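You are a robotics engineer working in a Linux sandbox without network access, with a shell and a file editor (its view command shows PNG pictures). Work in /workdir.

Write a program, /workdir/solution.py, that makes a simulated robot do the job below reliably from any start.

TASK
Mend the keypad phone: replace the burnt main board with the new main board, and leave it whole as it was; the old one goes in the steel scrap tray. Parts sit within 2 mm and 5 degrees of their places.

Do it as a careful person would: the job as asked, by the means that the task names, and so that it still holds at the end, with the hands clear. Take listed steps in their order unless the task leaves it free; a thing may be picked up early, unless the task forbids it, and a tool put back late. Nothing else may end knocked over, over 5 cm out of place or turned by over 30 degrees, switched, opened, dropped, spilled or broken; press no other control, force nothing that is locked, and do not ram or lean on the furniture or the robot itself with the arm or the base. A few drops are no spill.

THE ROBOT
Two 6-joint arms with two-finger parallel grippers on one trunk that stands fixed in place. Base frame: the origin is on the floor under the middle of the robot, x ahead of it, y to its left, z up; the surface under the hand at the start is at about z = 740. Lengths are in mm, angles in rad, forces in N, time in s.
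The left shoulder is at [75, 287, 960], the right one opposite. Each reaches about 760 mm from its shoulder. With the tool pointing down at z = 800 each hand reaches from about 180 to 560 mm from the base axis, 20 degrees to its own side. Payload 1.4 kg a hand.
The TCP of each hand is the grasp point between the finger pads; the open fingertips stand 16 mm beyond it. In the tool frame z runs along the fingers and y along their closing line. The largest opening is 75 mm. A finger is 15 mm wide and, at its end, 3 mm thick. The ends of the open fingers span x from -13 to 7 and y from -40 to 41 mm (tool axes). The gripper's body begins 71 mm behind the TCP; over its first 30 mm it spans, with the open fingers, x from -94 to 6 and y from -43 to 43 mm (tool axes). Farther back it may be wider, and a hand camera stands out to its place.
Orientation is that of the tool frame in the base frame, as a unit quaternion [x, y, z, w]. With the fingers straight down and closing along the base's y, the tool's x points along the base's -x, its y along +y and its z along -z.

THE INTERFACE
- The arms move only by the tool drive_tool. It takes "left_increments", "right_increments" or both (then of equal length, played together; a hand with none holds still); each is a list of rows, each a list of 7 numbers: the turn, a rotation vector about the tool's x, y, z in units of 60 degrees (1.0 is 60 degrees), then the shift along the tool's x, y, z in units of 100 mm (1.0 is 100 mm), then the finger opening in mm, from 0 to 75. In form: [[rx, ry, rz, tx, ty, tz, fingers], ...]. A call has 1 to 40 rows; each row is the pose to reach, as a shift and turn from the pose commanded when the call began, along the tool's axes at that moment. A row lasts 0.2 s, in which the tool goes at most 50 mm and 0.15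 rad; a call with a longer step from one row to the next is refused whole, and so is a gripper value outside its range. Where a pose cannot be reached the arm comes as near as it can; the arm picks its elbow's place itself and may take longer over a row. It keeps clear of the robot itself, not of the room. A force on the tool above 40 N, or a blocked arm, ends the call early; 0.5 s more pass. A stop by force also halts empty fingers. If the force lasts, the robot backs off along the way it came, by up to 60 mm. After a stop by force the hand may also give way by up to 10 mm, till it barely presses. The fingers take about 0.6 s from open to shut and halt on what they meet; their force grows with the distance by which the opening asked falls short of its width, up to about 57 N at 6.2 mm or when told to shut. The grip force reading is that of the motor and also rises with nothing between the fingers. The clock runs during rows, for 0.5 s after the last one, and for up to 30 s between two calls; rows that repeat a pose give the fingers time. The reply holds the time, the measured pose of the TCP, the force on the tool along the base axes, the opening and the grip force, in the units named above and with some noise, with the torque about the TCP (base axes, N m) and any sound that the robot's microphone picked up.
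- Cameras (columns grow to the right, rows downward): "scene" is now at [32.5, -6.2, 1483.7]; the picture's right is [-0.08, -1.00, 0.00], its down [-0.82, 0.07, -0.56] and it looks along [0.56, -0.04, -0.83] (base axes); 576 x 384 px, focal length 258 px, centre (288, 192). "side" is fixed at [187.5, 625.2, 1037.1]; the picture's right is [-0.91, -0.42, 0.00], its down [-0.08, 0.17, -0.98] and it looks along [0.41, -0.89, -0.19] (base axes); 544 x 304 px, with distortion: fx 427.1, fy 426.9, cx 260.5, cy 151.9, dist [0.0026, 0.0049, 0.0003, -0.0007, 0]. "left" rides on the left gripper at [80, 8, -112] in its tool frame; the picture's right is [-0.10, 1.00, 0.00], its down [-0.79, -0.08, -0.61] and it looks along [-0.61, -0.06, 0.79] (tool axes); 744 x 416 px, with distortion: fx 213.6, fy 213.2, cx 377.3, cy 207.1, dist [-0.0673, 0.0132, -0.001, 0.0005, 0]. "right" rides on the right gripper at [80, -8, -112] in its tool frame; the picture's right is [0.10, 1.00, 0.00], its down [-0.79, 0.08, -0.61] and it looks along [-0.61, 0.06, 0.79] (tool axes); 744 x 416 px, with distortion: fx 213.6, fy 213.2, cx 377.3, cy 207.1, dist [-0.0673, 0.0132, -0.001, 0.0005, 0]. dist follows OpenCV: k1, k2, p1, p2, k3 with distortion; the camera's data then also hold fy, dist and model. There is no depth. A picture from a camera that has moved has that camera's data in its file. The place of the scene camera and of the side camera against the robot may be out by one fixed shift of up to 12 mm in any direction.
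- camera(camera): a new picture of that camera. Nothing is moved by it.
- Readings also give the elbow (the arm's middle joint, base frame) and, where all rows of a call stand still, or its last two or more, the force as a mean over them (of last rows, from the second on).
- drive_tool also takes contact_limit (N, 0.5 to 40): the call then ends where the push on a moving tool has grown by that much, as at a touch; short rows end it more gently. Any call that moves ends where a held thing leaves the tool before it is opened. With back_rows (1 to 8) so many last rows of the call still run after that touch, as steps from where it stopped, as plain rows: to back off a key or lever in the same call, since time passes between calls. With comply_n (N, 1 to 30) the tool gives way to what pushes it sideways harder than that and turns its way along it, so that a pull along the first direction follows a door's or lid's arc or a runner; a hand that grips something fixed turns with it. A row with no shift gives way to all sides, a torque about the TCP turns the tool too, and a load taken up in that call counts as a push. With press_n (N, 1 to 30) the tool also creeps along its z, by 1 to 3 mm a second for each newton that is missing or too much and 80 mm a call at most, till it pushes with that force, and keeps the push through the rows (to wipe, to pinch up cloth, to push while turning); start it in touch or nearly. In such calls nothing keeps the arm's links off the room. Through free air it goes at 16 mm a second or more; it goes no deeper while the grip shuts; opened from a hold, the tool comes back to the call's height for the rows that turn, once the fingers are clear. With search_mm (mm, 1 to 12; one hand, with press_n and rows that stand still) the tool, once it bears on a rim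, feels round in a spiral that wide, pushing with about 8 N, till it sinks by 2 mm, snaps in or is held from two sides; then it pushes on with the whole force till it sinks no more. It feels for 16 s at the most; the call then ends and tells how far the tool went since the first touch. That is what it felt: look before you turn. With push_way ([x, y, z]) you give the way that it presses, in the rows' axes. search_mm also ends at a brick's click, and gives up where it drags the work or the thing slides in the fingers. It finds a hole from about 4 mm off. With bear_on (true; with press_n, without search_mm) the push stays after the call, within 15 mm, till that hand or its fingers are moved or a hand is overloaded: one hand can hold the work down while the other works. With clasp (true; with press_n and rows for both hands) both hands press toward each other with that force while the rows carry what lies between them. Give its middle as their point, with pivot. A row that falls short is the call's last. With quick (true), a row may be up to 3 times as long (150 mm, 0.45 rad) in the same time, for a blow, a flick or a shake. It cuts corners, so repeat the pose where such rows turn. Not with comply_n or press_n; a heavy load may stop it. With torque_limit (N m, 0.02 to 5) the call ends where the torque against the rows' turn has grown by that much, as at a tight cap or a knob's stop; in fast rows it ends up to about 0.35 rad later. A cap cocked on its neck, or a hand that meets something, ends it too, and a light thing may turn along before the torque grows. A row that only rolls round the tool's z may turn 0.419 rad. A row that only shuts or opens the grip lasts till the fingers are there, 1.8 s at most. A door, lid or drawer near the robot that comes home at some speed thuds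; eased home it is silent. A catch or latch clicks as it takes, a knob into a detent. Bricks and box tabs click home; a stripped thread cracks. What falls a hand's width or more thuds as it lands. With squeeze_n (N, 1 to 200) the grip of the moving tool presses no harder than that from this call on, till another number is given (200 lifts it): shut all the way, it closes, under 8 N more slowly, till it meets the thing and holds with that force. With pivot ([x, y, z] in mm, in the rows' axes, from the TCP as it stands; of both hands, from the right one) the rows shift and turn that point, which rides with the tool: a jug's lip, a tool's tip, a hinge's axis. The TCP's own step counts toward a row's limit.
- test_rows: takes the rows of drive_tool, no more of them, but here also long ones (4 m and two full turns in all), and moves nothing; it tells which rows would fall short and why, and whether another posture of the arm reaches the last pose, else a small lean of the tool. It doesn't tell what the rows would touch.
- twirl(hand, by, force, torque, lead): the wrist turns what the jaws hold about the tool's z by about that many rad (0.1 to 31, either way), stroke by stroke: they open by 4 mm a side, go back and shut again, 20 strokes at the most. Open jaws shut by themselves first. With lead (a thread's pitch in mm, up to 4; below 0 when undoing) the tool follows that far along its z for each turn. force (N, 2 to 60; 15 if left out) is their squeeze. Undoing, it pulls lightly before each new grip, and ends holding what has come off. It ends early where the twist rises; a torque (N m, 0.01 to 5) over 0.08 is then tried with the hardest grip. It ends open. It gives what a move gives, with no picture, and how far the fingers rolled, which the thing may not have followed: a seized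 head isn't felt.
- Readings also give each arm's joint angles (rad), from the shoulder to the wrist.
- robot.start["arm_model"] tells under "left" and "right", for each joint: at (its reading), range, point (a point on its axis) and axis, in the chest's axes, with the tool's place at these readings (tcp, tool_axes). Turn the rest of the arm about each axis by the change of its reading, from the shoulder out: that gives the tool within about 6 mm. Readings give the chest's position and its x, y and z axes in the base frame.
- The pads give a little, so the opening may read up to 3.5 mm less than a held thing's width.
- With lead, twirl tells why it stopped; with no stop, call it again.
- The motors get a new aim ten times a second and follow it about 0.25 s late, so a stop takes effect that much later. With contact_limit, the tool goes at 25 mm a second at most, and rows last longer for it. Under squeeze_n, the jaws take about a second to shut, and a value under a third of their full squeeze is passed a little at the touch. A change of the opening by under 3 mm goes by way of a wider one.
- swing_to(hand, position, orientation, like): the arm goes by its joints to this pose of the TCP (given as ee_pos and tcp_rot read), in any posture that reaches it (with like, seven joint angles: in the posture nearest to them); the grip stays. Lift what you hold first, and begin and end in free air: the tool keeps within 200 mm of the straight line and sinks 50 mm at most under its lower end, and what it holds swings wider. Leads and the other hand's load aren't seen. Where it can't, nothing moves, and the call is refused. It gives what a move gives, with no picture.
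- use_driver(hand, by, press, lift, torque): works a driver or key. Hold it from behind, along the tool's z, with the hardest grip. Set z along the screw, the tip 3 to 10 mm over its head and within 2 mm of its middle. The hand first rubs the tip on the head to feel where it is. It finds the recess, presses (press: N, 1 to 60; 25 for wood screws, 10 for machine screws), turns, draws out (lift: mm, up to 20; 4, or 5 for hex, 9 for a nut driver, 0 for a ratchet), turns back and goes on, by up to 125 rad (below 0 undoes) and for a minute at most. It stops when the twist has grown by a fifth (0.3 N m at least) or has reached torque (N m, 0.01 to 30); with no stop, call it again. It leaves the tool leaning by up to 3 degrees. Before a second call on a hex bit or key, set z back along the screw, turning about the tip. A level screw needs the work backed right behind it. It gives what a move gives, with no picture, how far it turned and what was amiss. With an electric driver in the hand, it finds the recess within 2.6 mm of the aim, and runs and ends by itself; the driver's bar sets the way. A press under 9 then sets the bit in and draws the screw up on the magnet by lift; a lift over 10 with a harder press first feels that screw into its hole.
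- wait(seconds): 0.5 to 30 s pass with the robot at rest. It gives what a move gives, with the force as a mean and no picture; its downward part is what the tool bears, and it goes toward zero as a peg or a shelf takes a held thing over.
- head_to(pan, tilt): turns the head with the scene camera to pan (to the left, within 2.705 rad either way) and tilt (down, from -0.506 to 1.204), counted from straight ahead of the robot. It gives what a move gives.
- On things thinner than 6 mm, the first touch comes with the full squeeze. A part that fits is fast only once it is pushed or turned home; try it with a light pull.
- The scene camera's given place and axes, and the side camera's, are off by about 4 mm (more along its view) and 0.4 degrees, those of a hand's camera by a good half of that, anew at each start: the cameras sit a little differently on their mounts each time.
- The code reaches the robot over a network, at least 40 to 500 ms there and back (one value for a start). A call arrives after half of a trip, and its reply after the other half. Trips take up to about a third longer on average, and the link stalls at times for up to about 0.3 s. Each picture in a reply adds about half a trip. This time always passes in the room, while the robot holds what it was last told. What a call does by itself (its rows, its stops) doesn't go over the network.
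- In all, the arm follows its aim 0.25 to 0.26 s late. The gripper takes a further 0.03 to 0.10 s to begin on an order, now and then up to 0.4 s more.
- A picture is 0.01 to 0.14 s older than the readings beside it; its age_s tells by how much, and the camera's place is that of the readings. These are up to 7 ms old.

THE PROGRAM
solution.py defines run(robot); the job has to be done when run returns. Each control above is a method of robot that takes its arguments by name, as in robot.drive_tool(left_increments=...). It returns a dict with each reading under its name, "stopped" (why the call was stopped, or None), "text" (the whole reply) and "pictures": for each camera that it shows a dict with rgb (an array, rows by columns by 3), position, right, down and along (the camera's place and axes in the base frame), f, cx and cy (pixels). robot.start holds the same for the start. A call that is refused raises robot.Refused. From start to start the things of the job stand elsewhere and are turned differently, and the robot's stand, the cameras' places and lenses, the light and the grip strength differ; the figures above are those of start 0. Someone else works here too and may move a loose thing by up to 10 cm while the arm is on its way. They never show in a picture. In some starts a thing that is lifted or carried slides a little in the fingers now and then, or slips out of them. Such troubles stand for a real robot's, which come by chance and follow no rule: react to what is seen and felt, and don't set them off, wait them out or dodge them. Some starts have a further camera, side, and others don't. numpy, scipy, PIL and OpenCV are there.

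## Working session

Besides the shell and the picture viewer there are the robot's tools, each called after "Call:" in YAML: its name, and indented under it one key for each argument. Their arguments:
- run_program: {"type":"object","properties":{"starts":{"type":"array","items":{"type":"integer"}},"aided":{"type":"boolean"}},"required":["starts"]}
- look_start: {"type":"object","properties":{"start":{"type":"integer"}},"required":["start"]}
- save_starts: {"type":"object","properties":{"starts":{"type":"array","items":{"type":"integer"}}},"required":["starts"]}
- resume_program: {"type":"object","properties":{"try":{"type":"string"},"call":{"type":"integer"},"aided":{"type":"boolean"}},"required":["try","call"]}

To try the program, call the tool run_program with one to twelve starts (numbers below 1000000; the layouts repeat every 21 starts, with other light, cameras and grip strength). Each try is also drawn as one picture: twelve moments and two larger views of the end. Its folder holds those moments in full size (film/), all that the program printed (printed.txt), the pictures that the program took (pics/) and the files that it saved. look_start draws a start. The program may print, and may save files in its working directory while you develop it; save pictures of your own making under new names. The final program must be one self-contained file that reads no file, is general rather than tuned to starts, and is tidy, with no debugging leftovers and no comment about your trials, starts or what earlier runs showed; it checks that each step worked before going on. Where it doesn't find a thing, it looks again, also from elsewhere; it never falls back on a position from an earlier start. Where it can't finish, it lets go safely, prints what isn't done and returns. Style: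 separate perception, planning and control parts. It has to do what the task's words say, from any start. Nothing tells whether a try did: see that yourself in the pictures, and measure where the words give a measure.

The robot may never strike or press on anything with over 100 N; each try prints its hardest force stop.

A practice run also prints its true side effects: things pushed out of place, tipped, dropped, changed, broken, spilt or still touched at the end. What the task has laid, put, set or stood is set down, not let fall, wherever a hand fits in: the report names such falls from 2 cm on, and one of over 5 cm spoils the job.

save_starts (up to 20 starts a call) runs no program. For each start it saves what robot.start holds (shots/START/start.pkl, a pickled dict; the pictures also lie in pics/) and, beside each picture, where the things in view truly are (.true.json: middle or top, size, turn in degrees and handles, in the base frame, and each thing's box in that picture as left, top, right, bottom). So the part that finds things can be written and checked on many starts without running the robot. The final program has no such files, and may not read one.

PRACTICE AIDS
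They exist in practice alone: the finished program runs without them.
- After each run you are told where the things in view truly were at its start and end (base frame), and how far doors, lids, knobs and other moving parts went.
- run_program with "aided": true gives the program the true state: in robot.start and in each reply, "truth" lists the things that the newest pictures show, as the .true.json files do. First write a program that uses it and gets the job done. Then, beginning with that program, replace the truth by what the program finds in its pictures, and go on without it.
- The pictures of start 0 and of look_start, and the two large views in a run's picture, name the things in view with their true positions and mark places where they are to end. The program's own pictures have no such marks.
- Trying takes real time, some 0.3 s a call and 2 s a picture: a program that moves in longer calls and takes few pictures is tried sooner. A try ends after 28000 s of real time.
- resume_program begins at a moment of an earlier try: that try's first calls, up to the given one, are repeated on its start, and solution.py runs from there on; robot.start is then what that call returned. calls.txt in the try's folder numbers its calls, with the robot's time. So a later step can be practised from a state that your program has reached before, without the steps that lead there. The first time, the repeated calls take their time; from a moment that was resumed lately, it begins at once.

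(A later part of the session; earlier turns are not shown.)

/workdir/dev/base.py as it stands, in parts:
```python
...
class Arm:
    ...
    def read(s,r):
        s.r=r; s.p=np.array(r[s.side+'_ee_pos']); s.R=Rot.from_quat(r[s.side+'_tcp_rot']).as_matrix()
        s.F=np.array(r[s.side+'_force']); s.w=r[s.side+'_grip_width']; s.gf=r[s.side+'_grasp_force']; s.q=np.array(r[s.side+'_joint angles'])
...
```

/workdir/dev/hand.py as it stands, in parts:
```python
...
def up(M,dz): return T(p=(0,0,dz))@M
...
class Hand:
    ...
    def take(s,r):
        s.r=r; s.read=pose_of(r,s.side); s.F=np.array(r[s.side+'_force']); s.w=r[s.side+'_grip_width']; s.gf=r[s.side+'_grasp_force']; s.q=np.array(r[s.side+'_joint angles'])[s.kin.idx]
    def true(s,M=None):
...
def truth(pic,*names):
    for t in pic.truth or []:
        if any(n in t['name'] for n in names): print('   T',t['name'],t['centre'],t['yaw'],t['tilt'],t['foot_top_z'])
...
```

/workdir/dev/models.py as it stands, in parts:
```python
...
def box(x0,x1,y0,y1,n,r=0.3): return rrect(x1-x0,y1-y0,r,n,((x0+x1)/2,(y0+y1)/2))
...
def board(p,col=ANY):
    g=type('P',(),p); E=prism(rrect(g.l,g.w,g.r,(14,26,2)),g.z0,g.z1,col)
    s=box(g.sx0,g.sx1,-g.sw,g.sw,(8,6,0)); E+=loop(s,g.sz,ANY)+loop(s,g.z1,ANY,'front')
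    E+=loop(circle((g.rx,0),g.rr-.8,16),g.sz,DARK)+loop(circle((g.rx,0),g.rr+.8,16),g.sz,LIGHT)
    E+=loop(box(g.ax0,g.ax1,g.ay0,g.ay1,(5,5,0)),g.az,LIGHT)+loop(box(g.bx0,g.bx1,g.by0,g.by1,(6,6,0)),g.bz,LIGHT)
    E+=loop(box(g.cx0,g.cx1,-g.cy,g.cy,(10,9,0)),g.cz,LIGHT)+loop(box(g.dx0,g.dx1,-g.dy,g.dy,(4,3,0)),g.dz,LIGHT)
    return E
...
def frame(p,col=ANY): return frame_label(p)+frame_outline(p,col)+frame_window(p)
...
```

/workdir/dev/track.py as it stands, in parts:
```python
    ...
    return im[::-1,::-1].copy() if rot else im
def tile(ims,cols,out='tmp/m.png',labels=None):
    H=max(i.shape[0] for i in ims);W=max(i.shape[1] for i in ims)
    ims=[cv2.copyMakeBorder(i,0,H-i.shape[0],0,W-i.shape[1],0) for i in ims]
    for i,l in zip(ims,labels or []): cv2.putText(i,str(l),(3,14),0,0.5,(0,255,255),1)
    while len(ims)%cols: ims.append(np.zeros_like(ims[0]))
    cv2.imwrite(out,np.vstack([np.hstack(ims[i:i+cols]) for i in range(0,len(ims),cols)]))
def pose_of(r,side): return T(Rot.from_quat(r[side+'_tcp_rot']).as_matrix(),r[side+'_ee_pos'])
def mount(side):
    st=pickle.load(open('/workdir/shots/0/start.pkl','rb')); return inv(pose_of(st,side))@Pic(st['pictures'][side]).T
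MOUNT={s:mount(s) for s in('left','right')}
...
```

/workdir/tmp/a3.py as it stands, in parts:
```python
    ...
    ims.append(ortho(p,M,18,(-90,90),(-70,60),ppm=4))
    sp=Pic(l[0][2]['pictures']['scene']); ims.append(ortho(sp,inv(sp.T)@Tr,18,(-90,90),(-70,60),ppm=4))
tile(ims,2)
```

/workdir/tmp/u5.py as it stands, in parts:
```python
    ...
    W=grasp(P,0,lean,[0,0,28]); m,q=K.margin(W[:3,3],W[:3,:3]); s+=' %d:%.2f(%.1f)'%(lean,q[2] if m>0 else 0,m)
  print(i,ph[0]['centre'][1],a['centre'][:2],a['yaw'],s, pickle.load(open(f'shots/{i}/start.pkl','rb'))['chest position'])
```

```bash
mkdir -p /workdir/src; cd /workdir/src
cat > a_geo.py <<'E'
"""Mends the keypad phone: its burnt main board is exchanged for the new one.

The back cover, the battery and the middle frame come off and are laid on the free table, the burnt
board goes into the scrap tray, and the phone is built up again round the new board.

The arms are soft and their readings are off, so all fine work is steered by the hand cameras: edge
models of the jig and of the parts are fitted to the pictures. Lengths are in mm and angles in
degrees, but for joint angles (rad). A pose is a 4 x 4 matrix.
"""
from dataclasses import dataclass

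import cv2
import numpy as np
from scipy.spatial.transform import Rotation

# ======================================================================================
# Geometry
# ======================================================================================

UP = np.array([0.0, 0.0, 1.0])


def pose(rotation=np.eye(3), position=(0, 0, 0)):
    matrix = np.eye(4)
    matrix[:3, :3], matrix[:3, 3] = rotation, position
    return matrix


def turn(x=0.0, y=0.0, z=0.0):
    """The rotation matrix of a rotation vector."""
    return cv2.Rodrigues(np.radians([float(x), float(y), float(z)]))[0]


def turn_of(rotation):
    """The rotation vector of a rotation matrix."""
    return np.degrees(Rotation.from_matrix(rotation).as_rotvec())


def inverse(matrix):
    back = matrix[:3, :3].T
    return pose(back, -back @ matrix[:3, 3])


def apply(matrix, points):
    return np.asarray(points, float) @ matrix[:3, :3].T + matrix[:3, 3]


def twist(vector):
    """The pose of a shift and a rotation vector, six numbers in all."""
    return pose(turn(*vector[3:]), vector[:3])


def twist_of(matrix):
    return np.r_[matrix[:3, 3], turn_of(matrix[:3, :3])]


def shifted(matrix, x=0.0, y=0.0, z=0.0):
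    return pose(position=(x, y, z)) @ matrix


def yaw_of(matrix):
    return np.degrees(np.arctan2(matrix[1, 0], matrix[0, 0]))


def tilt_of(matrix):
    return np.degrees(np.arccos(np.clip(matrix[2, 2], -1, 1)))


def level(x, y, z, yaw):
    return pose(turn(z=yaw), (x, y, z))


def between(start, end, share):
    swing = turn_of(end[:3, :3] @ start[:3, :3].T)
    return pose(turn(*swing * share) @ start[:3, :3], start[:3, 3] + share * (end[:3, 3] - start[:3, 3]))


def gap(first, second):
    """The distance and the angle between two poses."""
    step = twist_of(inverse(first) @ second)
    return np.linalg.norm(step[:3]), np.linalg.norm(step[3:])


def unit(vectors):
    return vectors / (np.linalg.norm(vectors, axis=-1, keepdims=True) + 1e-9)


E
cat > b_shapes.py <<'E'
# ======================================================================================
# What the things look like
#
# The phone's frame has its origin in the middle of the front shell's inner face, x along the
# phone away from the speaker, and z up. A part's own frame is the phone's when it is in its seat.
# ======================================================================================

# How the colour on the inner side of an edge differs from that on the outer side.
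ANY, LIGHT, DARK = (0, 0, 0), (1 / 3, 1 / 3, 1 / 3), (-1 / 3, -1 / 3, -1 / 3)
RED, BLUE, YELLOW, REDDER = (1, -0.5, -0.5), (-1, 0, 1), (0.5, 0.5, -1), (1, 0, 0)


class Edges:
    """Points on edges, each with its tangent, its way outward, a direction that has to face the camera, and a colour."""

    def __init__(self, data):
        self.data = data
        self.place, self.tangent, self.outward, self.facing, self.colour = data.transpose(1, 0, 2)

    @classmethod
    def of(cls, *columns):
        return cls(np.stack(np.broadcast_arrays(*[np.asarray(column, float) for column in columns]), 1))

    def __len__(self):
        return len(self.data)

    def __getitem__(self, chosen):
        return Edges(self.data[chosen])

    def __add__(self, other):
        return Edges(np.concatenate([self.data, other.data]))

    def mirrored(self, axis):
        """These edges together with their mirror image."""
        image = self.data.copy()
        image[:, :4, axis] *= -1
        return self + Edges(image)


def line(start, end, count, outward, facing, colour):
    start, end = np.array(start, float), np.array(end, float)
    shares = (np.arange(count)[:, None] + 0.5) / count
    return Edges.of(start + shares * (end - start), unit(end - start), outward, facing, colour)


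def rounded(length, width, radius, counts, middle=(0, 0)):
    """Points and normals round a rounded rectangle; counts are for an end, a side and a corner."""
    points, normals = [], []
    for k in range(4):
        normal = np.array([np.cos(k * np.pi / 2), np.sin(k * np.pi / 2)])
        along = np.array([-normal[1], normal[0]])
        depth, half = (length / 2, width / 2) if k % 2 == 0 else (width / 2, length / 2)
        for i in range(counts[k % 2]):
            points.append(normal * depth + along * (half - radius) * ((2 * i + 1) / counts[k % 2] - 1))
            normals.append(normal)
        for i in range(counts[2]):
            angle = (i + 0.5) / counts[2] * np.pi / 2
            normals.append(normal * np.cos(angle) + along * np.sin(angle))
            points.append(normal * (depth - radius) + along * (half - radius) + normals[-1] * radius)
    return np.array(points) + middle, np.array(normals)


def rectangle(x0, x1, y0, y1, ends, sides):
    return rounded(x1 - x0, y1 - y0, 0.3, (ends, sides, 0), ((x0 + x1) / 2, (y0 + y1) / 2))


def circle(x, radius):
    return rounded(2 * radius, 2 * radius, radius, (0, 0, 4), (x, 0))


def polygon(corners, count):
    corners = np.array(corners, float)
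    sides = np.roll(corners, -1, 0) - corners
    points = corners[:, None] + np.linspace(0.15, 0.85, count)[:, None] * sides[:, None]
    return points.reshape(-1, 2), np.repeat(unit(sides[:, ::-1] * (1, -1)), count, 0)


def loop(outline, z, colour, stretch="all"):
    """A level outline at height z: all of it, or the stretch that is "near" to or "far" from the camera."""
    points, normals = (np.c_[column, np.zeros(len(column))] for column in outline)
    facing = {"all": UP, "near": normals, "far": -normals}[stretch]
    return Edges.of(points + z * UP, np.cross(UP, normals), normals, facing, colour)


def prism(outline, bottom, top, colour):
    """The silhouette of an upright prism."""
    return loop(outline, top, colour, "far") + loop(outline, bottom, colour, "near")


def block(x0, x1, y0, y1, z0, z1):
    """A solid that hides what lies behind it: its pose and two opposite corners."""
    return np.eye(4), np.array([x0, y0, z0], float), np.array([x1, y1, z1], float)


def slab(x, y, z0, z1):
    """Solids for a plate with round corners."""
    return [block(-x, x, 6 - y, y - 6, z0, z1), block(6 - x, x - 6, -y, y, z0, z1)]


def placed(matrix, solids):
    return [(matrix @ own, low, high) for own, low, high in solids]


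def jig_edges():
    x, y, inner, foot, top = 70.3, 33.3, 55.6, -22.0, -0.9
    quarter = (line((x, 0, foot), (x, y, foot), 12, -UP, (1, 0, 0), DARK)
               + line((x, 0, top), (x, y, top), 8, (1, 0, 0), (1, 0, 0), LIGHT)
               + line((x, 0, top), (x, y, top), 12, (1, 0, 0), (-1, 0, 0), DARK)
               + line((x, y, foot + 1), (x, y, top - 1), 8, (0, 1, 0), (0, -1, 0), DARK)
               + line((x, y, foot + 1), (x, y, top - 1), 8, (1, 0, 0), (-1, 0, 0), DARK)
               + line((inner, y, foot), (x, y, foot), 7, -UP, (0, 1, 0), DARK)
               + line((inner, y, top), (x, y, top), 6, (0, 1, 0), (0, -1, 0), DARK)
               + line((inner, 25.2, foot), (inner, y, foot), 4, -UP, (-1, 0, 0), DARK)
               + line((0, 23.3, foot), (50, 23.3, foot), 10, -UP, (0, 1, 0), DARK))
    return (quarter.mirrored(0).mirrored(1)
            + loop(rounded(168.8, 82.8, 5.8, (10, 18, 2)), -22.1, ANY, "far")
            + loop(rounded(168.8, 82.8, 5.8, (16, 28, 2)), -23.2, LIGHT, "near"))


def cover_edges():
    edges = prism(rounded(127.5, 59.2, 9.1, (16, 30, 5)), -0.3, 10.8, RED)
    for k in range(6):
        edges += loop(rounded(17.3, 2.2, 1.09, (0, 3, 1), (-43.8, (k - 2.5) * 4.97)), 11.0, DARK)
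    return edges


def battery_edges():
    return (prism(rectangle(-14.0, 37.9, -16.7, 16.7, 12, 16), 4.4, 9.6, BLUE)
            + loop(polygon([(22.1, -7.2), (35.7, 0), (22.1, 7.2)], 6), 9.6, REDDER)
            + loop(rectangle(-9.3, 14.7, -13.7, -7.2, 3, 9), 9.6, REDDER))


def frame_edges():
    return (prism(rounded(124.0, 56.0, 7.5, (14, 28, 5)), 0.4, 5.4, ANY)
            + loop(rectangle(-11.1, 34.8, -14.0, 14.0, 12, 16), 4.25, LIGHT)
            + loop(rectangle(-53.9, -33.9, -13.9, 13.9, 10, 8), 4.4, ANY))


def board_edges():
    speaker = rectangle(-52.9, -35.3, -13.3, 13.3, 8, 6)
    return (prism(rounded(114.2, 49.5, 4.5, (12, 22, 2)), 0.0, 1.35, BLUE)
            + loop(speaker, 8.7, ANY) + loop(speaker, 1.35, ANY, "near")
            + loop(circle(-44.0, 5.9), 8.7, DARK) + loop(circle(-44.0, 7.5), 8.7, LIGHT)
            + loop(rectangle(-24.1, -12.1, 5.8, 17.95, 6, 6), 2.3, LIGHT)
            + loop(rectangle(-26.25, -10.15, -19.55, -4.5, 7, 7), 2.5, LIGHT)
            + loop(rectangle(-5.25, 21.1, -15.1, 15.1, 12, 11), 2.8, LIGHT)
            + loop(rectangle(49.85, 55.7, -4.05, 4.05, 5, 4), 2.65, LIGHT))


def tray_edges():
    """The tray's own frame lies in the middle of its floor."""
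    return (loop(rounded(145, 85, 11, (12, 20, 2)), 13.5, DARK)
            + loop(rounded(135, 77, 6, (12, 20, 1)), 3.0, LIGHT, "far")
            + loop(rounded(149, 89, 13, (8, 14, 1)), 13.5, LIGHT, "far")
            + loop(rounded(148, 88, 13, (8, 14, 1)), -2.0, LIGHT, "near"))


def finger_edges(opening):
    a, b, c, d, e, f = np.array([(5.1, 0.4, 15.6), (-7.1, 0.1, 13.8), (-48.6, 2.0, -34.1),
                                 (6.0, 2.9, 15.1), (6.2, 7.6, -12.4), (6.5, 19.4, -41.4)]) + (0, opening / 2, 0)
    inward, outward, always = (0, -1, 0), (0, 1, 0), (0, 0, 0)
    return (line(a, b, 5, inward, always, DARK) + line(b, c, 16, inward, always, DARK)[:13]
            + line(d, e, 12, outward, always, DARK) + line(e, f, 16, outward, always, DARK)
            + line(a, d, 3, (0.6, 0, 0.8), always, DARK)).mirrored(1)


def gripper_hulls(opening):
    """Convex hulls of the two fingers and the gripper's body, in the tool frame."""
    finger = np.array([(5.1, 0.2, 15.6), (-7.1, 0, 13.8), (-49, 1, -34), (8, 0, -65), (6, 2.9, 15.1),
                       (6.2, 7.6, -12.4), (6.5, 19.4, -41.4), (8, 22, -70), (-50, 20, -55)]) + (0, opening / 2, 0)
    body = [(x, y, z) for x in (8, -90) for y in (-46, 46) for z in (-62, -100)] + [(-15, 0, -175)]
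    return finger, finger * (1, -1, 1), body


@dataclass(eq=False)
class Shape:
    edges: Edges
    solids: list     # its parts that can hide its own edges
    bulk: list       # all of it, as it hides other things
    half: tuple      # half its length and width
    bottom: float
    face: float      # the height of most of its edges


JIG_SOLIDS = ([block(57, 69.5, -32.6, 32.6, -21, -2), block(-69.5, -57, -32.6, 32.6, -21, -2),
               block(-64, 64, -22, 22, -21, -4), block(-82, 82, -40.5, 40.5, -27, -23.6)] + slab(63, 29.5, -3.5, -0.5))
FRAME_WALLS = ([block(-17.5, -14.5, -19.5, 19.5, 4.5, 8.5)]
               + [block(x - 1.2, x + 1.2, -19, 19, 5.2, 9.3) for x in (-58.5, 58.5)]
               + [block(x - 7, x + 7, y - 1.2, y + 1.2, 5.2, 9.3) for x in (-48, 48) for y in (-25, 25)])
SPEAKER = [block(-51.5, -35.5, -12, 12, 1.5, 8.6)]

JIG = Shape(jig_edges(), JIG_SOLIDS, JIG_SOLIDS, (85, 42), -30.0, -10.0)
TRAY = Shape(tray_edges(), [], [], (75, 45), -4.0, 11.0)
COVER = Shape(cover_edges(), [], slab(65, 31, 0, 11), (64, 30), 0.0, 10.0)
BATTERY = Shape(battery_edges(), [], [block(-15.5, 39.5, -18, 18, 4.4, 10)], (39, 17), 4.4, 9.0)
FRAME = Shape(frame_edges(), FRAME_WALLS, slab(63, 29, 0.4, 5.4) + FRAME_WALLS, (62, 28), 0.4, 4.0)
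BOARD = Shape(board_edges(), SPEAKER, slab(58, 26, 0, 2.5) + SPEAKER, (57, 25), 0.0, 2.0)


E
cat > c_see.py <<'E'
# ======================================================================================
# Perception
# ======================================================================================

class Picture:
    """A camera's picture with its lens, and the camera's pose as the robot reads it."""

    def __init__(self, data):
        self.image = cv2.GaussianBlur(data["rgb"].astype(np.float32), (0, 0), 0.5)
        axes = np.array([data["right"], data["down"], data["along"]]).T
        self.camera = pose(Rotation.from_matrix(axes).as_matrix(), data["position"])
        self.focal = np.array([data["f"], data.get("fy", data["f"])])
        self.centre = np.array([data["cx"], data["cy"]]) - 0.5
        self.distortion = np.array(data.get("dist", np.zeros(5)), float)
        self.masked = np.ones(self.image.shape[:2], np.uint8)
        self.masked[3:-3, 3:-3] = 0

    def project(self, points):
        """The pixels of points in the camera's frame."""
        x, y = (points[..., axis] / np.maximum(points[..., 2], 1.0) for axis in (0, 1))
        k1, k2, p1, p2, k3 = self.distortion
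        r = np.minimum(x * x + y * y, 6.0)
        gain = 1 + r * (k1 + r * (k2 + r * k3))
        bent = [x * gain + 2 * p1 * x * y + p2 * (r + 2 * x * x), y * gain + p1 * (r + 2 * y * y) + 2 * p2 * x * y]
        return np.stack(bent, -1) * self.focal + self.centre

    def sample(self, pixels):
        u, v = pixels[..., 0].astype(np.float32), pixels[..., 1].astype(np.float32)
        return cv2.remap(self.image, u, v, cv2.INTER_LINEAR, borderMode=cv2.BORDER_REPLICATE)

    def shows(self, points):
        """Which points in the camera's frame fall on a usable part of the picture."""
        pixels = np.clip(np.rint(self.project(points)).astype(int), 0, np.array(self.masked.shape[::-1]) - 1)
        ahead = (points[..., 2] > 20) & (np.hypot(points[..., 0], points[..., 1]) < 2.3 * points[..., 2])
        return ahead & (self.masked[pixels[..., 1], pixels[..., 0]] == 0)

    def mask_gripper(self, mount, opening):
        covered = np.zeros_like(self.masked)
        for hull in gripper_hulls(opening):
            corners = np.rint(self.project(apply(inverse(mount), hull))).astype(np.int32)
            cv2.fillConvexPoly(covered, cv2.convexHull(corners), 1)
        self.masked |= cv2.dilate(covered, np.ones((7, 7), np.uint8))


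class PlanView:
    """A square piece of a level plane, as a picture shows it, seen from above."""

    def __init__(self, picture, camera, middle, reach, cell):
        self.eye, self.cell = camera[:3, 3], cell
        self.corner = np.array(middle, float) - (reach, reach, 0)
        steps = np.arange(2 * int(reach / cell) + 1) * cell
        self.places = self.corner + np.stack([*np.meshgrid(steps, steps), np.zeros((len(steps),) * 2)], -1)
        seen = apply(inverse(camera), self.places)
        self.image, self.valid = picture.sample(picture.project(seen)), picture.shows(seen)

    def project(self, points):
        """The cells in which points of the room appear."""
        rays = points - self.eye
        hits = self.eye + rays * (self.corner[2] - self.eye[2]) / rays[:, 2:]
        return (hits - self.corner)[:, :2] / self.cell


def hidden(points, eye, solids):
    """Which points lie behind one of the solids; all are in one frame."""
    behind = np.zeros(len(points), bool)
    for matrix, low, high in solids:
        starts = apply(inverse(matrix), points)
        rays = apply(inverse(matrix), eye) - starts + 1e-9
        bounds = np.array([low - starts, high - starts]) / rays
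        enter, leave = bounds.min(0).max(1), bounds.max(0).min(1)
        behind |= (enter < leave) & (leave > 0) & (enter < 1)
    return behind


def in_sight(edges, eye, solids):
    facing = ((eye - edges.place) * edges.facing).sum(1) >= 0
    return edges[facing & ~hidden(edges.place, eye, solids)]


def traced(view, edges, matrix):
    """Where edges appear in a view: places, outward normals, and pixels per mm along them."""
    places = view.project(apply(matrix, edges.place))
    along = (view.project(apply(matrix, edges.place + 0.2 * edges.tangent)) - places) / 0.2
    outward = view.project(apply(matrix, edges.place + 0.2 * edges.outward)) - places
    normals = unit(along[:, ::-1] * (1, -1))
    normals *= np.where((outward * normals).sum(1, keepdims=True) < 0, -1, 1)
    return places, normals, np.linalg.norm(along, axis=1)


def sensitivity(picture, edges, matrix, pixels, normals):
    """How far each edge point moves along its normal for a unit of each of the pose's six freedoms."""
    moved = [picture.project(apply(matrix @ twist(step), edges.place)) for step in 0.01 * np.eye(6)]
    return ((np.array(moved) - pixels) * normals).sum(2).T / 0.01


def steps_across(picture, edges, pixels, normals, reach, count):
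    """Offsets and strengths of the clearest colour steps of the right kind along each normal."""
    offsets = np.arange(-reach - 1.5, reach + 1.51, 0.5)
    track = pixels[:, None] + offsets[:, None] * normals[:, None]
    aside = (normals[:, ::-1] * (1, -1))[:, None]
    profile = sum(picture.sample(track + k * aside) for k in (-1, 0, 1)) / 3
    change = (profile[:, :-4] + profile[:, 1:-3] - profile[:, 3:-1] - profile[:, 4:]) / 2
    step = np.where(edges.colour.any(1)[:, None], (change * edges.colour[:, None]).sum(2), np.sqrt((change ** 2).mean(2)))
    before, here, after = step[:, :-2], step[:, 1:-1], step[:, 2:]
    peak = (here > before) & (here >= after) & (here > 0)
    places = np.where(peak, offsets[3:-3] + 0.25 * (before - after) / np.minimum(before - 2 * here + after, -1e-6), 0)
    contrast = here / (profile[:, 3:-3].mean(2) + 40)
    share = np.maximum(here, 0) / here.max(1, keepdims=True).clip(1e-6)
    strengths = np.where(peak, contrast ** 2 / (contrast ** 2 + 0.06 ** 2) * np.sqrt(share), 0)
    best = np.argsort(-strengths, 1)[:, :count]
    return np.take_along_axis(places, best, 1), np.take_along_axis(strengths, best, 1)


@dataclass
class Match:
    pose: np.ndarray   # of the thing in the camera's frame
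    score: float       # the share of its visible edges that the picture bears out


def fit(picture, model, guess, doubt, solids=(), tries=60):
    """Fits edges to a picture near a guessed pose; doubt is the guess's spread in the model's six freedoms."""
    doubt, matrix = np.asarray(doubt, float), guess
    for stage in range(3):
        edges = in_sight(model, inverse(matrix)[:3, 3], solids)
        edges = edges[picture.shows(apply(matrix, edges.place))]
        if len(edges) < 0.12 * len(model):
            return Match(guess, 0.0)
        pixels, normals, scale = traced(picture, edges, matrix)
        slopes, weights = sensitivity(picture, edges, matrix, pixels, normals), np.minimum(scale, 1.5)
        so_far = twist_of(inverse(guess) @ matrix)
        moves, reach, widths = np.zeros((1, 6)), 3, (0.8, 0.6, 0.5, 0.5)
        if stage == 0:
            reach = int(np.clip(2.5 * np.median(np.linalg.norm(slopes * doubt, axis=1)), 3, 30))
            moves = np.r_[moves, np.random.default_rng(0).normal(size=(tries, 6)) * doubt * 0.8]
            widths = np.geomspace(max(reach / 4, 1.2), 0.6, 12)
        offsets, strengths = steps_across(picture, edges, pixels, normals, reach, 6 if stage == 0 else 3)
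        for width in widths:
            support = strengths * np.exp(-0.5 * ((offsets - (moves @ slopes.T)[..., None]) / width) ** 2)
            total = support.sum(2)
            trust = weights * total / (total + 0.15) / (4 * width ** 2)
            targets = (support * offsets).sum(2) / (total + 1e-9)
            stiffness = (trust[:, None] * slopes.T) @ slopes + np.diag(doubt ** -2)
            moves = np.linalg.solve(stiffness, ((trust * targets) @ slopes - so_far / doubt ** 2)[..., None])[..., 0]
        best = np.argmax(support.max(2) @ weights - (((moves + so_far) / doubt) ** 2).sum(1))
        matrix = matrix @ twist(moves[best])
    return Match(matrix, np.minimum(1.5 * support[best].max(1), 1) @ weights / weights.sum())


def edge_evidence(view, colour, directions):
    """For each of so many directions, a map of how well an edge of this colour with that normal is borne out."""
    smooth = cv2.GaussianBlur(view.image, (0, 0), 0.8)
    light = smooth.mean(2, keepdims=True) + 40
    gx, gy = (cv2.Sobel(smooth, cv2.CV_32F, *order) / (4 * light) for order in ((1, 0), (0, 1)))
    if any(colour):
        gx, gy = (-(gradient * np.float32(colour)).sum(2, keepdims=True) for gradient in (gx, gy))
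    size = np.sqrt((gx ** 2 + gy ** 2).mean(2)) + 1e-6
    strength = size ** 2 / (size ** 2 + 0.06 ** 2)
    maps = []
    for angle in np.arange(directions) * 2 * np.pi / directions:
        across = gx * np.cos(angle) + gy * np.sin(angle)
        agreement = (across[..., 0].clip(0) if any(colour) else np.sqrt((across ** 2).mean(2))) / size
        spread = cv2.GaussianBlur(cv2.dilate(np.float32(strength * agreement ** 6), np.ones((2, 2))), (0, 0), 0.8)
        maps.append(np.where(view.valid, spread, np.float32(0.2)))
    return maps


def likely_places(picture, camera, shape, middle, reach, cell, count):
    """The best few level poses for a shape within reach of a place, by sliding it over the plan view."""
    border = int(1.25 * np.hypot(*shape.half) / cell) + 4
    view = PlanView(picture, camera, np.add(middle, shape.face * UP), reach + border * cell, cell)
    evidence = {colour: edge_evidence(view, colour, 24) for colour in set(map(tuple, shape.edges.colour))}
    span, yaws = len(view.image) - 2 * border, np.arange(-180, 180, 4)
    votes = np.zeros((len(yaws), span, span), np.float32)
    for layer, yaw in zip(votes, yaws):
        trial = level(*middle, yaw)
        edges = in_sight(shape.edges, apply(inverse(trial), view.eye), shape.solids)
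        cells, normals, _ = traced(view, edges, trial)
        starts = np.clip(np.rint(cells - (len(view.image) - 1) / 2).astype(int) + border, 0, 2 * border)
        bins = np.rint(np.arctan2(normals[:, 1], normals[:, 0]) * 24 / (2 * np.pi)).astype(int) % 24
        for (u, v), direction, colour in zip(starts, bins, edges.colour):
            layer += evidence[tuple(colour)][direction][v:v + span, u:u + span]
    found, near = [], int(12 / cell)
    for _ in range(count):
        k, v, u = np.unravel_index(np.argmax(votes), votes.shape)
        found.append(level(*view.places[v + border, u + border, :2], middle[2], yaws[k]))
        votes[np.arange(k - 4, k + 5) % len(yaws), max(v - near, 0):v + near + 1, max(u - near, 0):u + near + 1] = 0
    return found


def search(picture, camera, shape, middle, reach, cell, doubt):
    """Matches of a shape that lies about level within reach of a place, the best first."""
    matches = [fit(picture, shape.edges, inverse(camera) @ place, doubt, shape.solids)
               for place in likely_places(picture, camera, shape, middle, reach, cell, 4)]
    return sorted(matches, key=lambda match: -match.score)


E
cd /workdir; cat > dev/new.py <<'E'
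import pickle,time,glob,sys
for _f in sorted(glob.glob('/workdir/src/[a-e]_*.py')): exec(open(_f).read())
np.set_printoptions(precision=2,suppress=True,linewidth=200)
def pk(x): return np.array2string(np.asarray(x,float),precision=1,floatmode='fixed',separator=' ')
def tool_of(r,side): return pose(Rotation.from_quat(r[side+'_tcp_rot']).as_matrix(),r[side+'_ee_pos'])
_st=pickle.load(open('/workdir/shots/0/start.pkl','rb'))
MOUNT={s:inverse(tool_of(_st,s))@Picture(_st['pictures'][s]).camera for s in('left','right')}
def oldpic(e):
    tag,cam,r,ar=e; p=Picture(r['pictures'][cam]); p.truth={t['name']:t for t in r.get('truth') or []}
    if cam in MOUNT: p.mask_gripper(MOUNT[cam],ar[cam+'_grip_width']); p.side=cam; p.w=ar[cam+'_grip_width']
    return p
def draw(pic,items,box=None,sc=4,gamma=0.6,rot=True):
    if box is None:
        uv=np.concatenate([pic.project(apply(M,E.place)) for E,M,_ in items if len(E)]); h,w=pic.image.shape[:2]
        lo=np.clip(uv.min(0)-10,0,[w-20,h-20]).astype(int); hi=np.clip(uv.max(0)+10,lo+20,[w,h]).astype(int); box=(*lo,*hi)
    im=(255*(pic.image[box[1]:box[3],box[0]:box[2],::-1]/255.)**gamma).astype(np.uint8)
    im=cv2.resize(im,None,fx=sc,fy=sc,interpolation=cv2.INTER_CUBIC)
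    for E,M,c in items:
        for u in (pic.project(apply(M,E.place))-box[:2]+0.5)*sc-0.5: cv2.circle(im,(int(round(u[0])),int(round(u[1]))),1,c,-1)
    return im[::-1,::-1].copy() if rot else im
def seen(shape,M): return in_sight(shape.edges,inverse(M)[:3,3],shape.solids)
def tile(ims,cols,out='tmp/m.png',labels=None):
    H=max(i.shape[0] for i in ims);W=max(i.shape[1] for i in ims)
    ims=[cv2.copyMakeBorder(i,0,H-i.shape[0],0,W-i.shape[1],0) for i in ims]
    for i,l in zip(ims,labels or []): cv2.putText(i,str(l),(3,14),0,0.5,(0,255,255),1)
    while len(ims)%cols: ims.append(np.zeros_like(ims[0]))
    cv2.imwrite(out,np.vstack([np.hstack(ims[i:i+cols]) for i in range(0,len(ims),cols)]))
E
cat > tmp/b1.py <<'E'
exec(open('dev/new.py').read())
for s in (0,3,12,15):
    l=pickle.load(open(f'runs/020_start{s}/log.pkl','rb')); p=oldpic(l[0]); tr=p.truth
    for name,sh,z in (('red back cover',COVER,770),('new main board',BOARD,754),('steel scrap tray',TRAY,746)):
        t=time.time(); ms=search(p,p.camera,sh,(480,0,z),380,3.0,(3,3,6,.5,.5,2))
        print(s,name,'%.1fs'%(time.time()-t),tr[name]['yaw'],' | '.join('%.2f %s %d'%(m.score,((p.camera@m.pose)[:3,3]-[*tr[name]['centre'][:2],z]).round(),yaw_of(p.camera@m.pose)) for m in ms))
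    for e,sh,z in zip(l[1:],(COVER,BOARD,TRAY,COVER),(770,754,746,770)):
        p=oldpic(e); c=tr[e[0]]['centre']; t=time.time(); ms=search(p,p.camera,sh,(c[0],c[1],z),120,2.0,(3,3,8,2.5,2.5,2))
        print('   ',e[1],e[0],'%.1fs'%(time.time()-t),' | '.join('%.2f %s %d t%.0f'%(m.score,((p.camera@m.pose)[:3,3]-[*c[:2],z]).round(),yaw_of(p.camera@m.pose),tilt_of(p.camera@m.pose)) for m in ms))
E
python3 tmp/b1.py
```

```text
0 red back cover 1.6s -90.0 0.71 [14.  3.  3.] -90 | 0.63 [ 23.   2. -10.] -90 | 0.60 [14.  3.  3.] 89 | 0.43 [ 13. 413.   1.] -91
0 new main board 2.5s -93.0 0.62 [14.  7.  0.] -92 | 0.41 [13.  9.  2.] 91 | 0.28 [-42. 123.   2.] -159 | 0.28 [15. 45.  1.] 87
0 steel scrap tray 1.7s -90.0 0.57 [16. -1.  0.] 89 | 0.57 [16. -1.  0.] -90 | 0.47 [ 14. 196.  -1.] -89 | 0.47 [ 14. 196.  -1.] 90
    left red back cover 0.8s 0.98 [-11.   6.  -8.] -91 t2 | 0.98 [-12.   6.  -7.] -91 t3 | 0.65 [-12.   6.  -7.] 88 t2 | 0.49 [-13.  17.  -4.] -91 t3
    left new main board 1.3s 0.81 [-7. -1. -6.] -93 t3 | 0.35 [-9.  3. -4.] 87 t4 | 0.33 [-6. 38. -5.] 88 t3 | 0.26 [-15.   3.  -1.] -110 t3
    right steel scrap tray 0.8s 0.83 [-1. -2. -1.] -88 t1 | 0.83 [-1. -2. -1.] 91 t1 | 0.48 [-20.  -3.  -1.] -88 t1 | 0.48 [-20.  -3.  -1.] 91 t1
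    right red back cover 0.8s 0.99 [-1. -2.  2.] -88 t1 | 0.64 [-1. -2.  2.] 91 t1 | 0.45 [ -1. -31.   3.] 91 t1 | 0.37 [ 1. 15. -1.] 91 t1
3 red back cover 1.6s -90.0 0.68 [11.  5.  3.] -88 | 0.61 [ 21.   6. -10.] -90 | 0.58 [11.  5.  3.] 88 | 0.44 [13. 20. -0.] 91
3 new main board 2.6s -115.0 0.61 [11. 11.  1.] -115 | 0.38 [13. 15. -1.] 63 | 0.31 [-9. 24.  0.] 79 | 0.30 [13.  9.  1.] -96
3 steel scrap tray 1.5s -90.0 0.54 [14.  0.  0.] -90 | 0.54 [14.  0.  0.] 89 | 0.45 [ 11. 201.  -1.] 91 | 0.45 [ 11. 201.  -1.] -88
    left red back cover 0.9s 0.96 [0. 2. 0.] -93 t2 | 0.64 [ 0.  2. -0.] 86 t2 | 0.64 [ 0.  2. -0.] 86 t2 | 0.38 [ 2. 16. -1.] 85 t1
    left new main board 1.3s 0.78 [ 0.  1. -4.] -118 t3 | 0.31 [-0.  5. -2.] 62 t5 | 0.30 [17. 35. -3.] 61 t4 | 0.23 [1. 1. 3.] -101 t2
    right steel scrap tray 0.7s 0.74 [5. 9. 3.] -87 t2 | 0.74 [5. 9. 3.] 92 t2 | 0.55 [ 7. -1.  2.] -87 t2 | 0.55 [ 7. -1.  2.] 92 t2
    right red back cover 0.9s 0.59 [25. 28.  2.] -87 t3 | 0.54 [25. 18.  1.] -88 t3 | 0.48 [24. 28.  3.] 92 t3 | 0.42 [28. 33. -2.] 87 t3
12 red back cover 1.6s -90.0 0.74 [7. 1. 2.] -89 | 0.62 [ 17.   2. -10.] -87 | 0.59 [7. 1. 2.] 89 | 0.31 [ 3.  2. -2.] -106
12 new main board 2.6s -96.0 0.67 [7. 4. 1.] -96 | 0.43 [  7. -13.  -1.] 80 | 0.41 [8. 8. 0.] 87 | 0.28 [11.  4.  3.] -76
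12 steel scrap tray 1.4s -90.0 0.56 [ 8. -2.  1.] -90 | 0.56 [ 8. -2.  1.] 89 | 0.48 [  7. 197.  -2.] 91 | 0.48 [  7. 197.  -2.] -88
    left red back cover 0.9s 1.00 [ 0. -2. -1.] -85 t1 | 0.65 [ 0. -2. -1.] 95 t2 | 0.39 [ 9. -1. -5.] -92 t3 | 0.37 [-2. 16. -1.] 95 t1
    left new main board 1.3s 0.85 [ 2. -2. -3.] -91 t2 | 0.38 [-1.  3.  1.] 91 t3 | 0.32 [ 5.  1. -2.] -76 t3 | 0.30 [-0. 38. -1.] 91 t3
    right steel scrap tray 0.7s 0.57 [19. 13. -2.] -89 t9 | 0.57 [19. 13. -2.] 90 t9 | 0.44 [20.  4.  0.] -90 t3 | 0.44 [20.  4.  0.] 89 t3
    right red back cover 0.7s 0.34 [53. 40.  2.] -95 t1 | 0.33 [53. 40.  2.] 84 t1 | 0.28 [79. 39. -0.] -94 t2 | 0.27 [79. 39. -0.] 85 t2
15 red back cover 1.6s -90.0 0.73 [-1.  5.  3.] -90 | 0.70 [  9.   5. -10.] -90 | 0.63 [-1.  5.  3.] 89 | 0.31 [1. 6. 2.] -72
15 new main board 2.5s -129.0 0.64 [-2.  7.  1.] -128 | 0.42 [ 0. 10.  1.] 48 | 0.33 [-59. 136.   1.] -176 | 0.29 [126. 136.  -1.] 92
15 steel scrap tray 1.4s -90.0 0.58 [2. 3. 0.] 88 | 0.58 [2. 3. 0.] -91 | 0.46 [ -1. 200.  -2.] 91 | 0.46 [ -1. 200.  -2.] -88
    left red back cover 0.8s 0.92 [ -6. -10.   6.] -88 t2 | 0.65 [ -5. -10.   6.] 91 t3 | 0.43 [-4.  1.  4.] -86 t1 | 0.38 [-3.  2.  2.] 92 t3
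    left new main board 1.3s 0.80 [ 1. -3.  2.] -126 t2 | 0.38 [ -5. -16.  -2.] 54 t3 | 0.32 [2. 0. 5.] 54 t3 | 0.28 [24. 28.  2.] 53 t1
    right steel scrap tray 0.7s 0.70 [-5.  0. -1.] 90 t0 | 0.70 [-5.  0. -1.] -89 t0 | 0.48 [ -3. -10.  -2.] 90 t0 | 0.48 [ -3. -10.  -2.] -89 t0
    right red back cover 0.8s 0.89 [-5. -1.  4.] -89 t1 | 0.64 [-4. -1.  3.] 90 t1 | 0.44 [ -3. -29.   2.] 91 t0 | 0.38 [-1. 10. -0.] 90 t1
```

```bash
cd /workdir
cat runs/020_start0/printed.txt | cut -c1-400; cat > tmp/b2.py <<'E'
exec(open('dev/new.py').read())
print(_st['arm_model']['left']['range'],_st['arm_model']['right']['range'],[k for k in _st])
for s in (0,3,12,15):
    l=pickle.load(open(f'runs/020_start{s}/log.pkl','rb')); st=pickle.load(open(f'shots/{s}/start.pkl','rb'))
    for side in('left','right'):
        out=[]
        for r,ar in [(st,st)]+[e[2:] for e in l if e[1]==side]:
            p=Picture(r['pictures'][side]); m=fit(p,finger_edges(ar[side+'_grip_width']),inverse(MOUNT[side]),[2,2,3,.15,.15,.15]); out.append('%.2f w%.1f %s'%(m.score,ar[side+'_grip_width'],pk(twist_of(inverse(MOUNT[side])@inverse(m.pose))[:3])))
        print(s,side,' | '.join(out))
    for e in (l[1],l[4]):
        p=oldpic(e); c=p.truth['red back cover']['centre']; J=level(c[0],c[1],770,-90)
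        sh=Shape(JIG.edges,JIG.solids+COVER.bulk,[],JIG.half,0,JIG.face); ms=search(p,p.camera,sh,J[:3,3],60,2.0,(4,4,8,2.5,2.5,2))
        print('    jig',e[1],' | '.join('%.2f %s %d t%.0f'%(m.score,((p.camera@m.pose)[:3,3]-J[:3,3]).round(),yaw_of(p.camera@m.pose),tilt_of(p.camera@m.pose)) for m in ms))
E
python3 tmp/b2.py
```

```text
red back cover [507. -85. 776.] -1 [ 0.8   1.33 -0.02  1.58  1.82  0.77]
new main board [559. 146. 758.] 0.62 [0.35 0.63 1.27 0.91 1.69 0.33]
steel scrap tray [ 512. -280.  751.] 0.79 [0.05 0.33 1.71 0.75 1.59 0.05]
red back cover [507. -85. 776.] 0.64 [0.52 0.55 1.4  0.89 1.74 0.5 ]
[[-2.58309, 3.01942], [-1.53589, 2.05949], [0.0, 0.0], [0.03491, 3.05433], [-1.53589, 1.53589], [0.03491, 3.10669], [-2.05949, 2.05949]] [[-2.58309, 3.01942], [-1.53589, 2.05949], [0.0, 0.0], [0.03491, 3.05433], [-1.53589, 1.53589], [0.03491, 3.10669], [-2.05949, 2.05949]] ['stopped', 'text', 'clock', 'left_ee_pos', 'left_tcp_rot', 'left_force', 'left_torque', 'left_grip_width', 'left_grasp_force', 'left_joint angles', 'left_elbow', 'right_ee_pos', 'right_tcp_rot', 'right_force', 'right_torque', 'right_grip_width', 'right_grasp_force', 'right_joint angles', 'right_elbow', 'chest position', 'chest axes', 'head pan, tilt', 'pictures', 'arm_model']
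0 left 0.94 w74.9 [-0.0  3.2  0.4] | 0.98 w74.9 [-0.1  3.2  0.4] | 0.99 w74.9 [-0.1  3.2  0.3]
0 right 0.95 w74.8 [ 0.9 -0.4  1.4] | 0.99 w74.8 [ 0.9 -0.4  1.4] | 0.99 w74.8 [ 0.9 -0.4  1.4]
    jig left 0.87 [-12.   6.  -7.] 88 t2 | 0.87 [-12.   6.  -7.] -91 t2 | 0.38 [-29.   6.  -7.] 88 t1 | 0.38 [-29.   6.  -7.] -91 t1
    jig right 0.93 [-1. -2.  2.] 91 t0 | 0.93 [-1. -2.  2.] -88 t0 | 0.47 [-13.  -2.   2.] -88 t0 | 0.47 [-13.  -2.   2.] 91 t0
3 left 0.92 w75.1 [ 0.9 -1.5 -1.7] | 0.98 w75.1 [ 0.9 -1.5 -1.7] | 0.98 w75.1 [ 0.9 -1.5 -1.8]
3 right 0.96 w75.0 [-0.1  0.7 -1.6] | 1.00 w75.0 [-0.1  0.7 -1.6] | 0.96 w75.0 [-0.1  0.7 -1.6]
    jig left 0.91 [ 1.  2. -1.] -93 t2 | 0.91 [ 1.  2. -1.] 86 t2 | 0.49 [-12.   3.  -1.] 86 t1 | 0.48 [-12.   3.  -1.] -93 t1
    jig right 0.76 [12. 19.  9.] 92 t3 | 0.76 [12. 19.  9.] -87 t3 | 0.57 [17. 29.  1.] 90 t1 | 0.57 [17. 29.  1.] -89 t1
12 left 0.94 w74.7 [-0.5  0.9 -2.5] | 0.99 w74.7 [-0.5  0.9 -2.5] | 0.97 w74.7 [-0.5  1.0 -2.6]
12 right 0.95 w75.2 [0.2 0.2 4.0] | 0.99 w75.2 [0.2 0.1 4.1] | 0.98 w75.2 [0.2 0.2 4.0]
    jig left 0.91 [-0. -2. -1.] 94 t2 | 0.91 [-0. -2. -1.] -85 t2 | 0.40 [-17.  -3.  -1.] 94 t3 | 0.40 [-17.  -3.  -1.] -85 t3
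    jig right 0.50 [49. 40.  1.] 88 t3 | 0.50 [49. 41.  1.] -91 t3 | 0.35 [53. 59. -4.] -94 t1 | 0.34 [49. 60.  2.] 85 t1
15 left 0.93 w75.0 [0.6 1.6 4.8] | 0.99 w75.0 [0.6 1.5 4.9] | 1.00 w75.0 [0.6 1.5 4.8]
15 right 0.94 w74.9 [-0.4 -0.1  3.3] | 0.99 w74.9 [-0.5 -0.0  3.4] | 0.97 w74.9 [-0.4 -0.1  3.2]
    jig left 0.87 [ -5. -10.   6.] -88 t3 | 0.87 [ -5. -10.   6.] 91 t3 | 0.43 [-17. -10.   5.] 91 t3 | 0.43 [-17. -10.   5.] -88 t3
    jig right 0.83 [-4. -1.  3.] 90 t0 | 0.83 [-4. -1.  3.] -89 t0 | 0.42 [-16.  -2.   3.] -89 t0 | 0.42 [-16.  -2.   3.] 91 t0
```

```bash
cd /workdir; grep -h -o "\[['\"].*short.*" runs/*/printed.txt | cut -c1-420 | head -4; grep -h -o "stopped in[^']*" runs/*/printed.txt | sed 's/[0-9.]\+/N/g' | sort | uniq -c; grep -h -o "heard: [^']*" runs/*/printed.txt | sort | uniq -c; head -5 runs/019_start5/calls.txt | cut -c1-200; tail -3 runs/019_start5/calls.txt | cut -c1-200
```

```text
      1 stopped in row N (left hand): the held thing left the tool; the commanded pose is now the measured one
      1 stopped in row N (left hand): the held thing left the tool; the commanded pose is now the measured one [
      5 heard: pop
      3 heard: snap
1 2.0 s drive_tool
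2 6.0 s drive_tool
3 6.1 s camera
4 10.8 s drive_tool
5 10.9 s camera
169 259.0 s drive_tool
170 261.4 s drive_tool
171 261.5 s camera
```

```bash
cd /workdir; grep -h -i "short\|>>" runs/00*/printed.txt | cut -c1-400 | sort | uniq | head -8; python3 - <<'E'
import pickle
l=pickle.load(open('runs/020_start0/log.pkl','rb'))
print(l[1][3]['text']); print(l[1][3]['stopped']); print(l[1][2]['text'][:300], [k for k in l[1][2]], [k for k in l[1][2]['pictures']['left']])
E
```

```text
   >> ['heard: pop']
clock: 6.4
left_ee_pos: [436.3, -63.1, 916.5]
left_tcp_rot: [0.0, 0.986, -0.002, 0.164]
left_force: [2.2, -1.8, 0.1]
left_torque: [-0.02, 0.06, -0.06]
left_grip_width: 74.9
left_grasp_force: 0.1
left_joint angles: [0.784, 1.134, 0.0, 0.318, 1.447, 1.798, 0.756]
left_elbow: [243.8, 118.0, 1070.8]
left hand out of reach, approached as far as the arm can: row 11 (row 11: joint 4 at its end (1 is at the shoulder); short by 24.0 mm and 0.017 rad)
right_ee_pos: [229.8, -299.5, 1000.3]
right_tcp_rot: [0.002, 1.0, -0.002, -0.002]
right_force: [0.6, 0.1, 0.8]
right_torque: [-0.03, -0.01, -0.03]
right_grip_width: 74.8
right_grasp_force: 0.1
right_joint angles: [0.005, -0.216, 0.0, 1.937, 1.424, 1.574, 0.009]
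right_elbow: [23.6, -301.9, 1218.9]
left joints allow a turn about the tool's z of: [0.0, 0.0]
chest position: [-0.0, 0.1, 960.0]
chest axes: [[1.0, 0.0, 0.0], [0.0, 1.0, 0.0], [0.0, 0.0, 1.0]]
head pan, tilt: [-0.079, 0.974]
None
taken ['stopped', 'text', 'taken', 'truth', 'pictures'] ['position', 'right', 'down', 'along', 'f', 'cx', 'cy', 'fy', 'dist', 'model', 'age_s', 'rgb']
```

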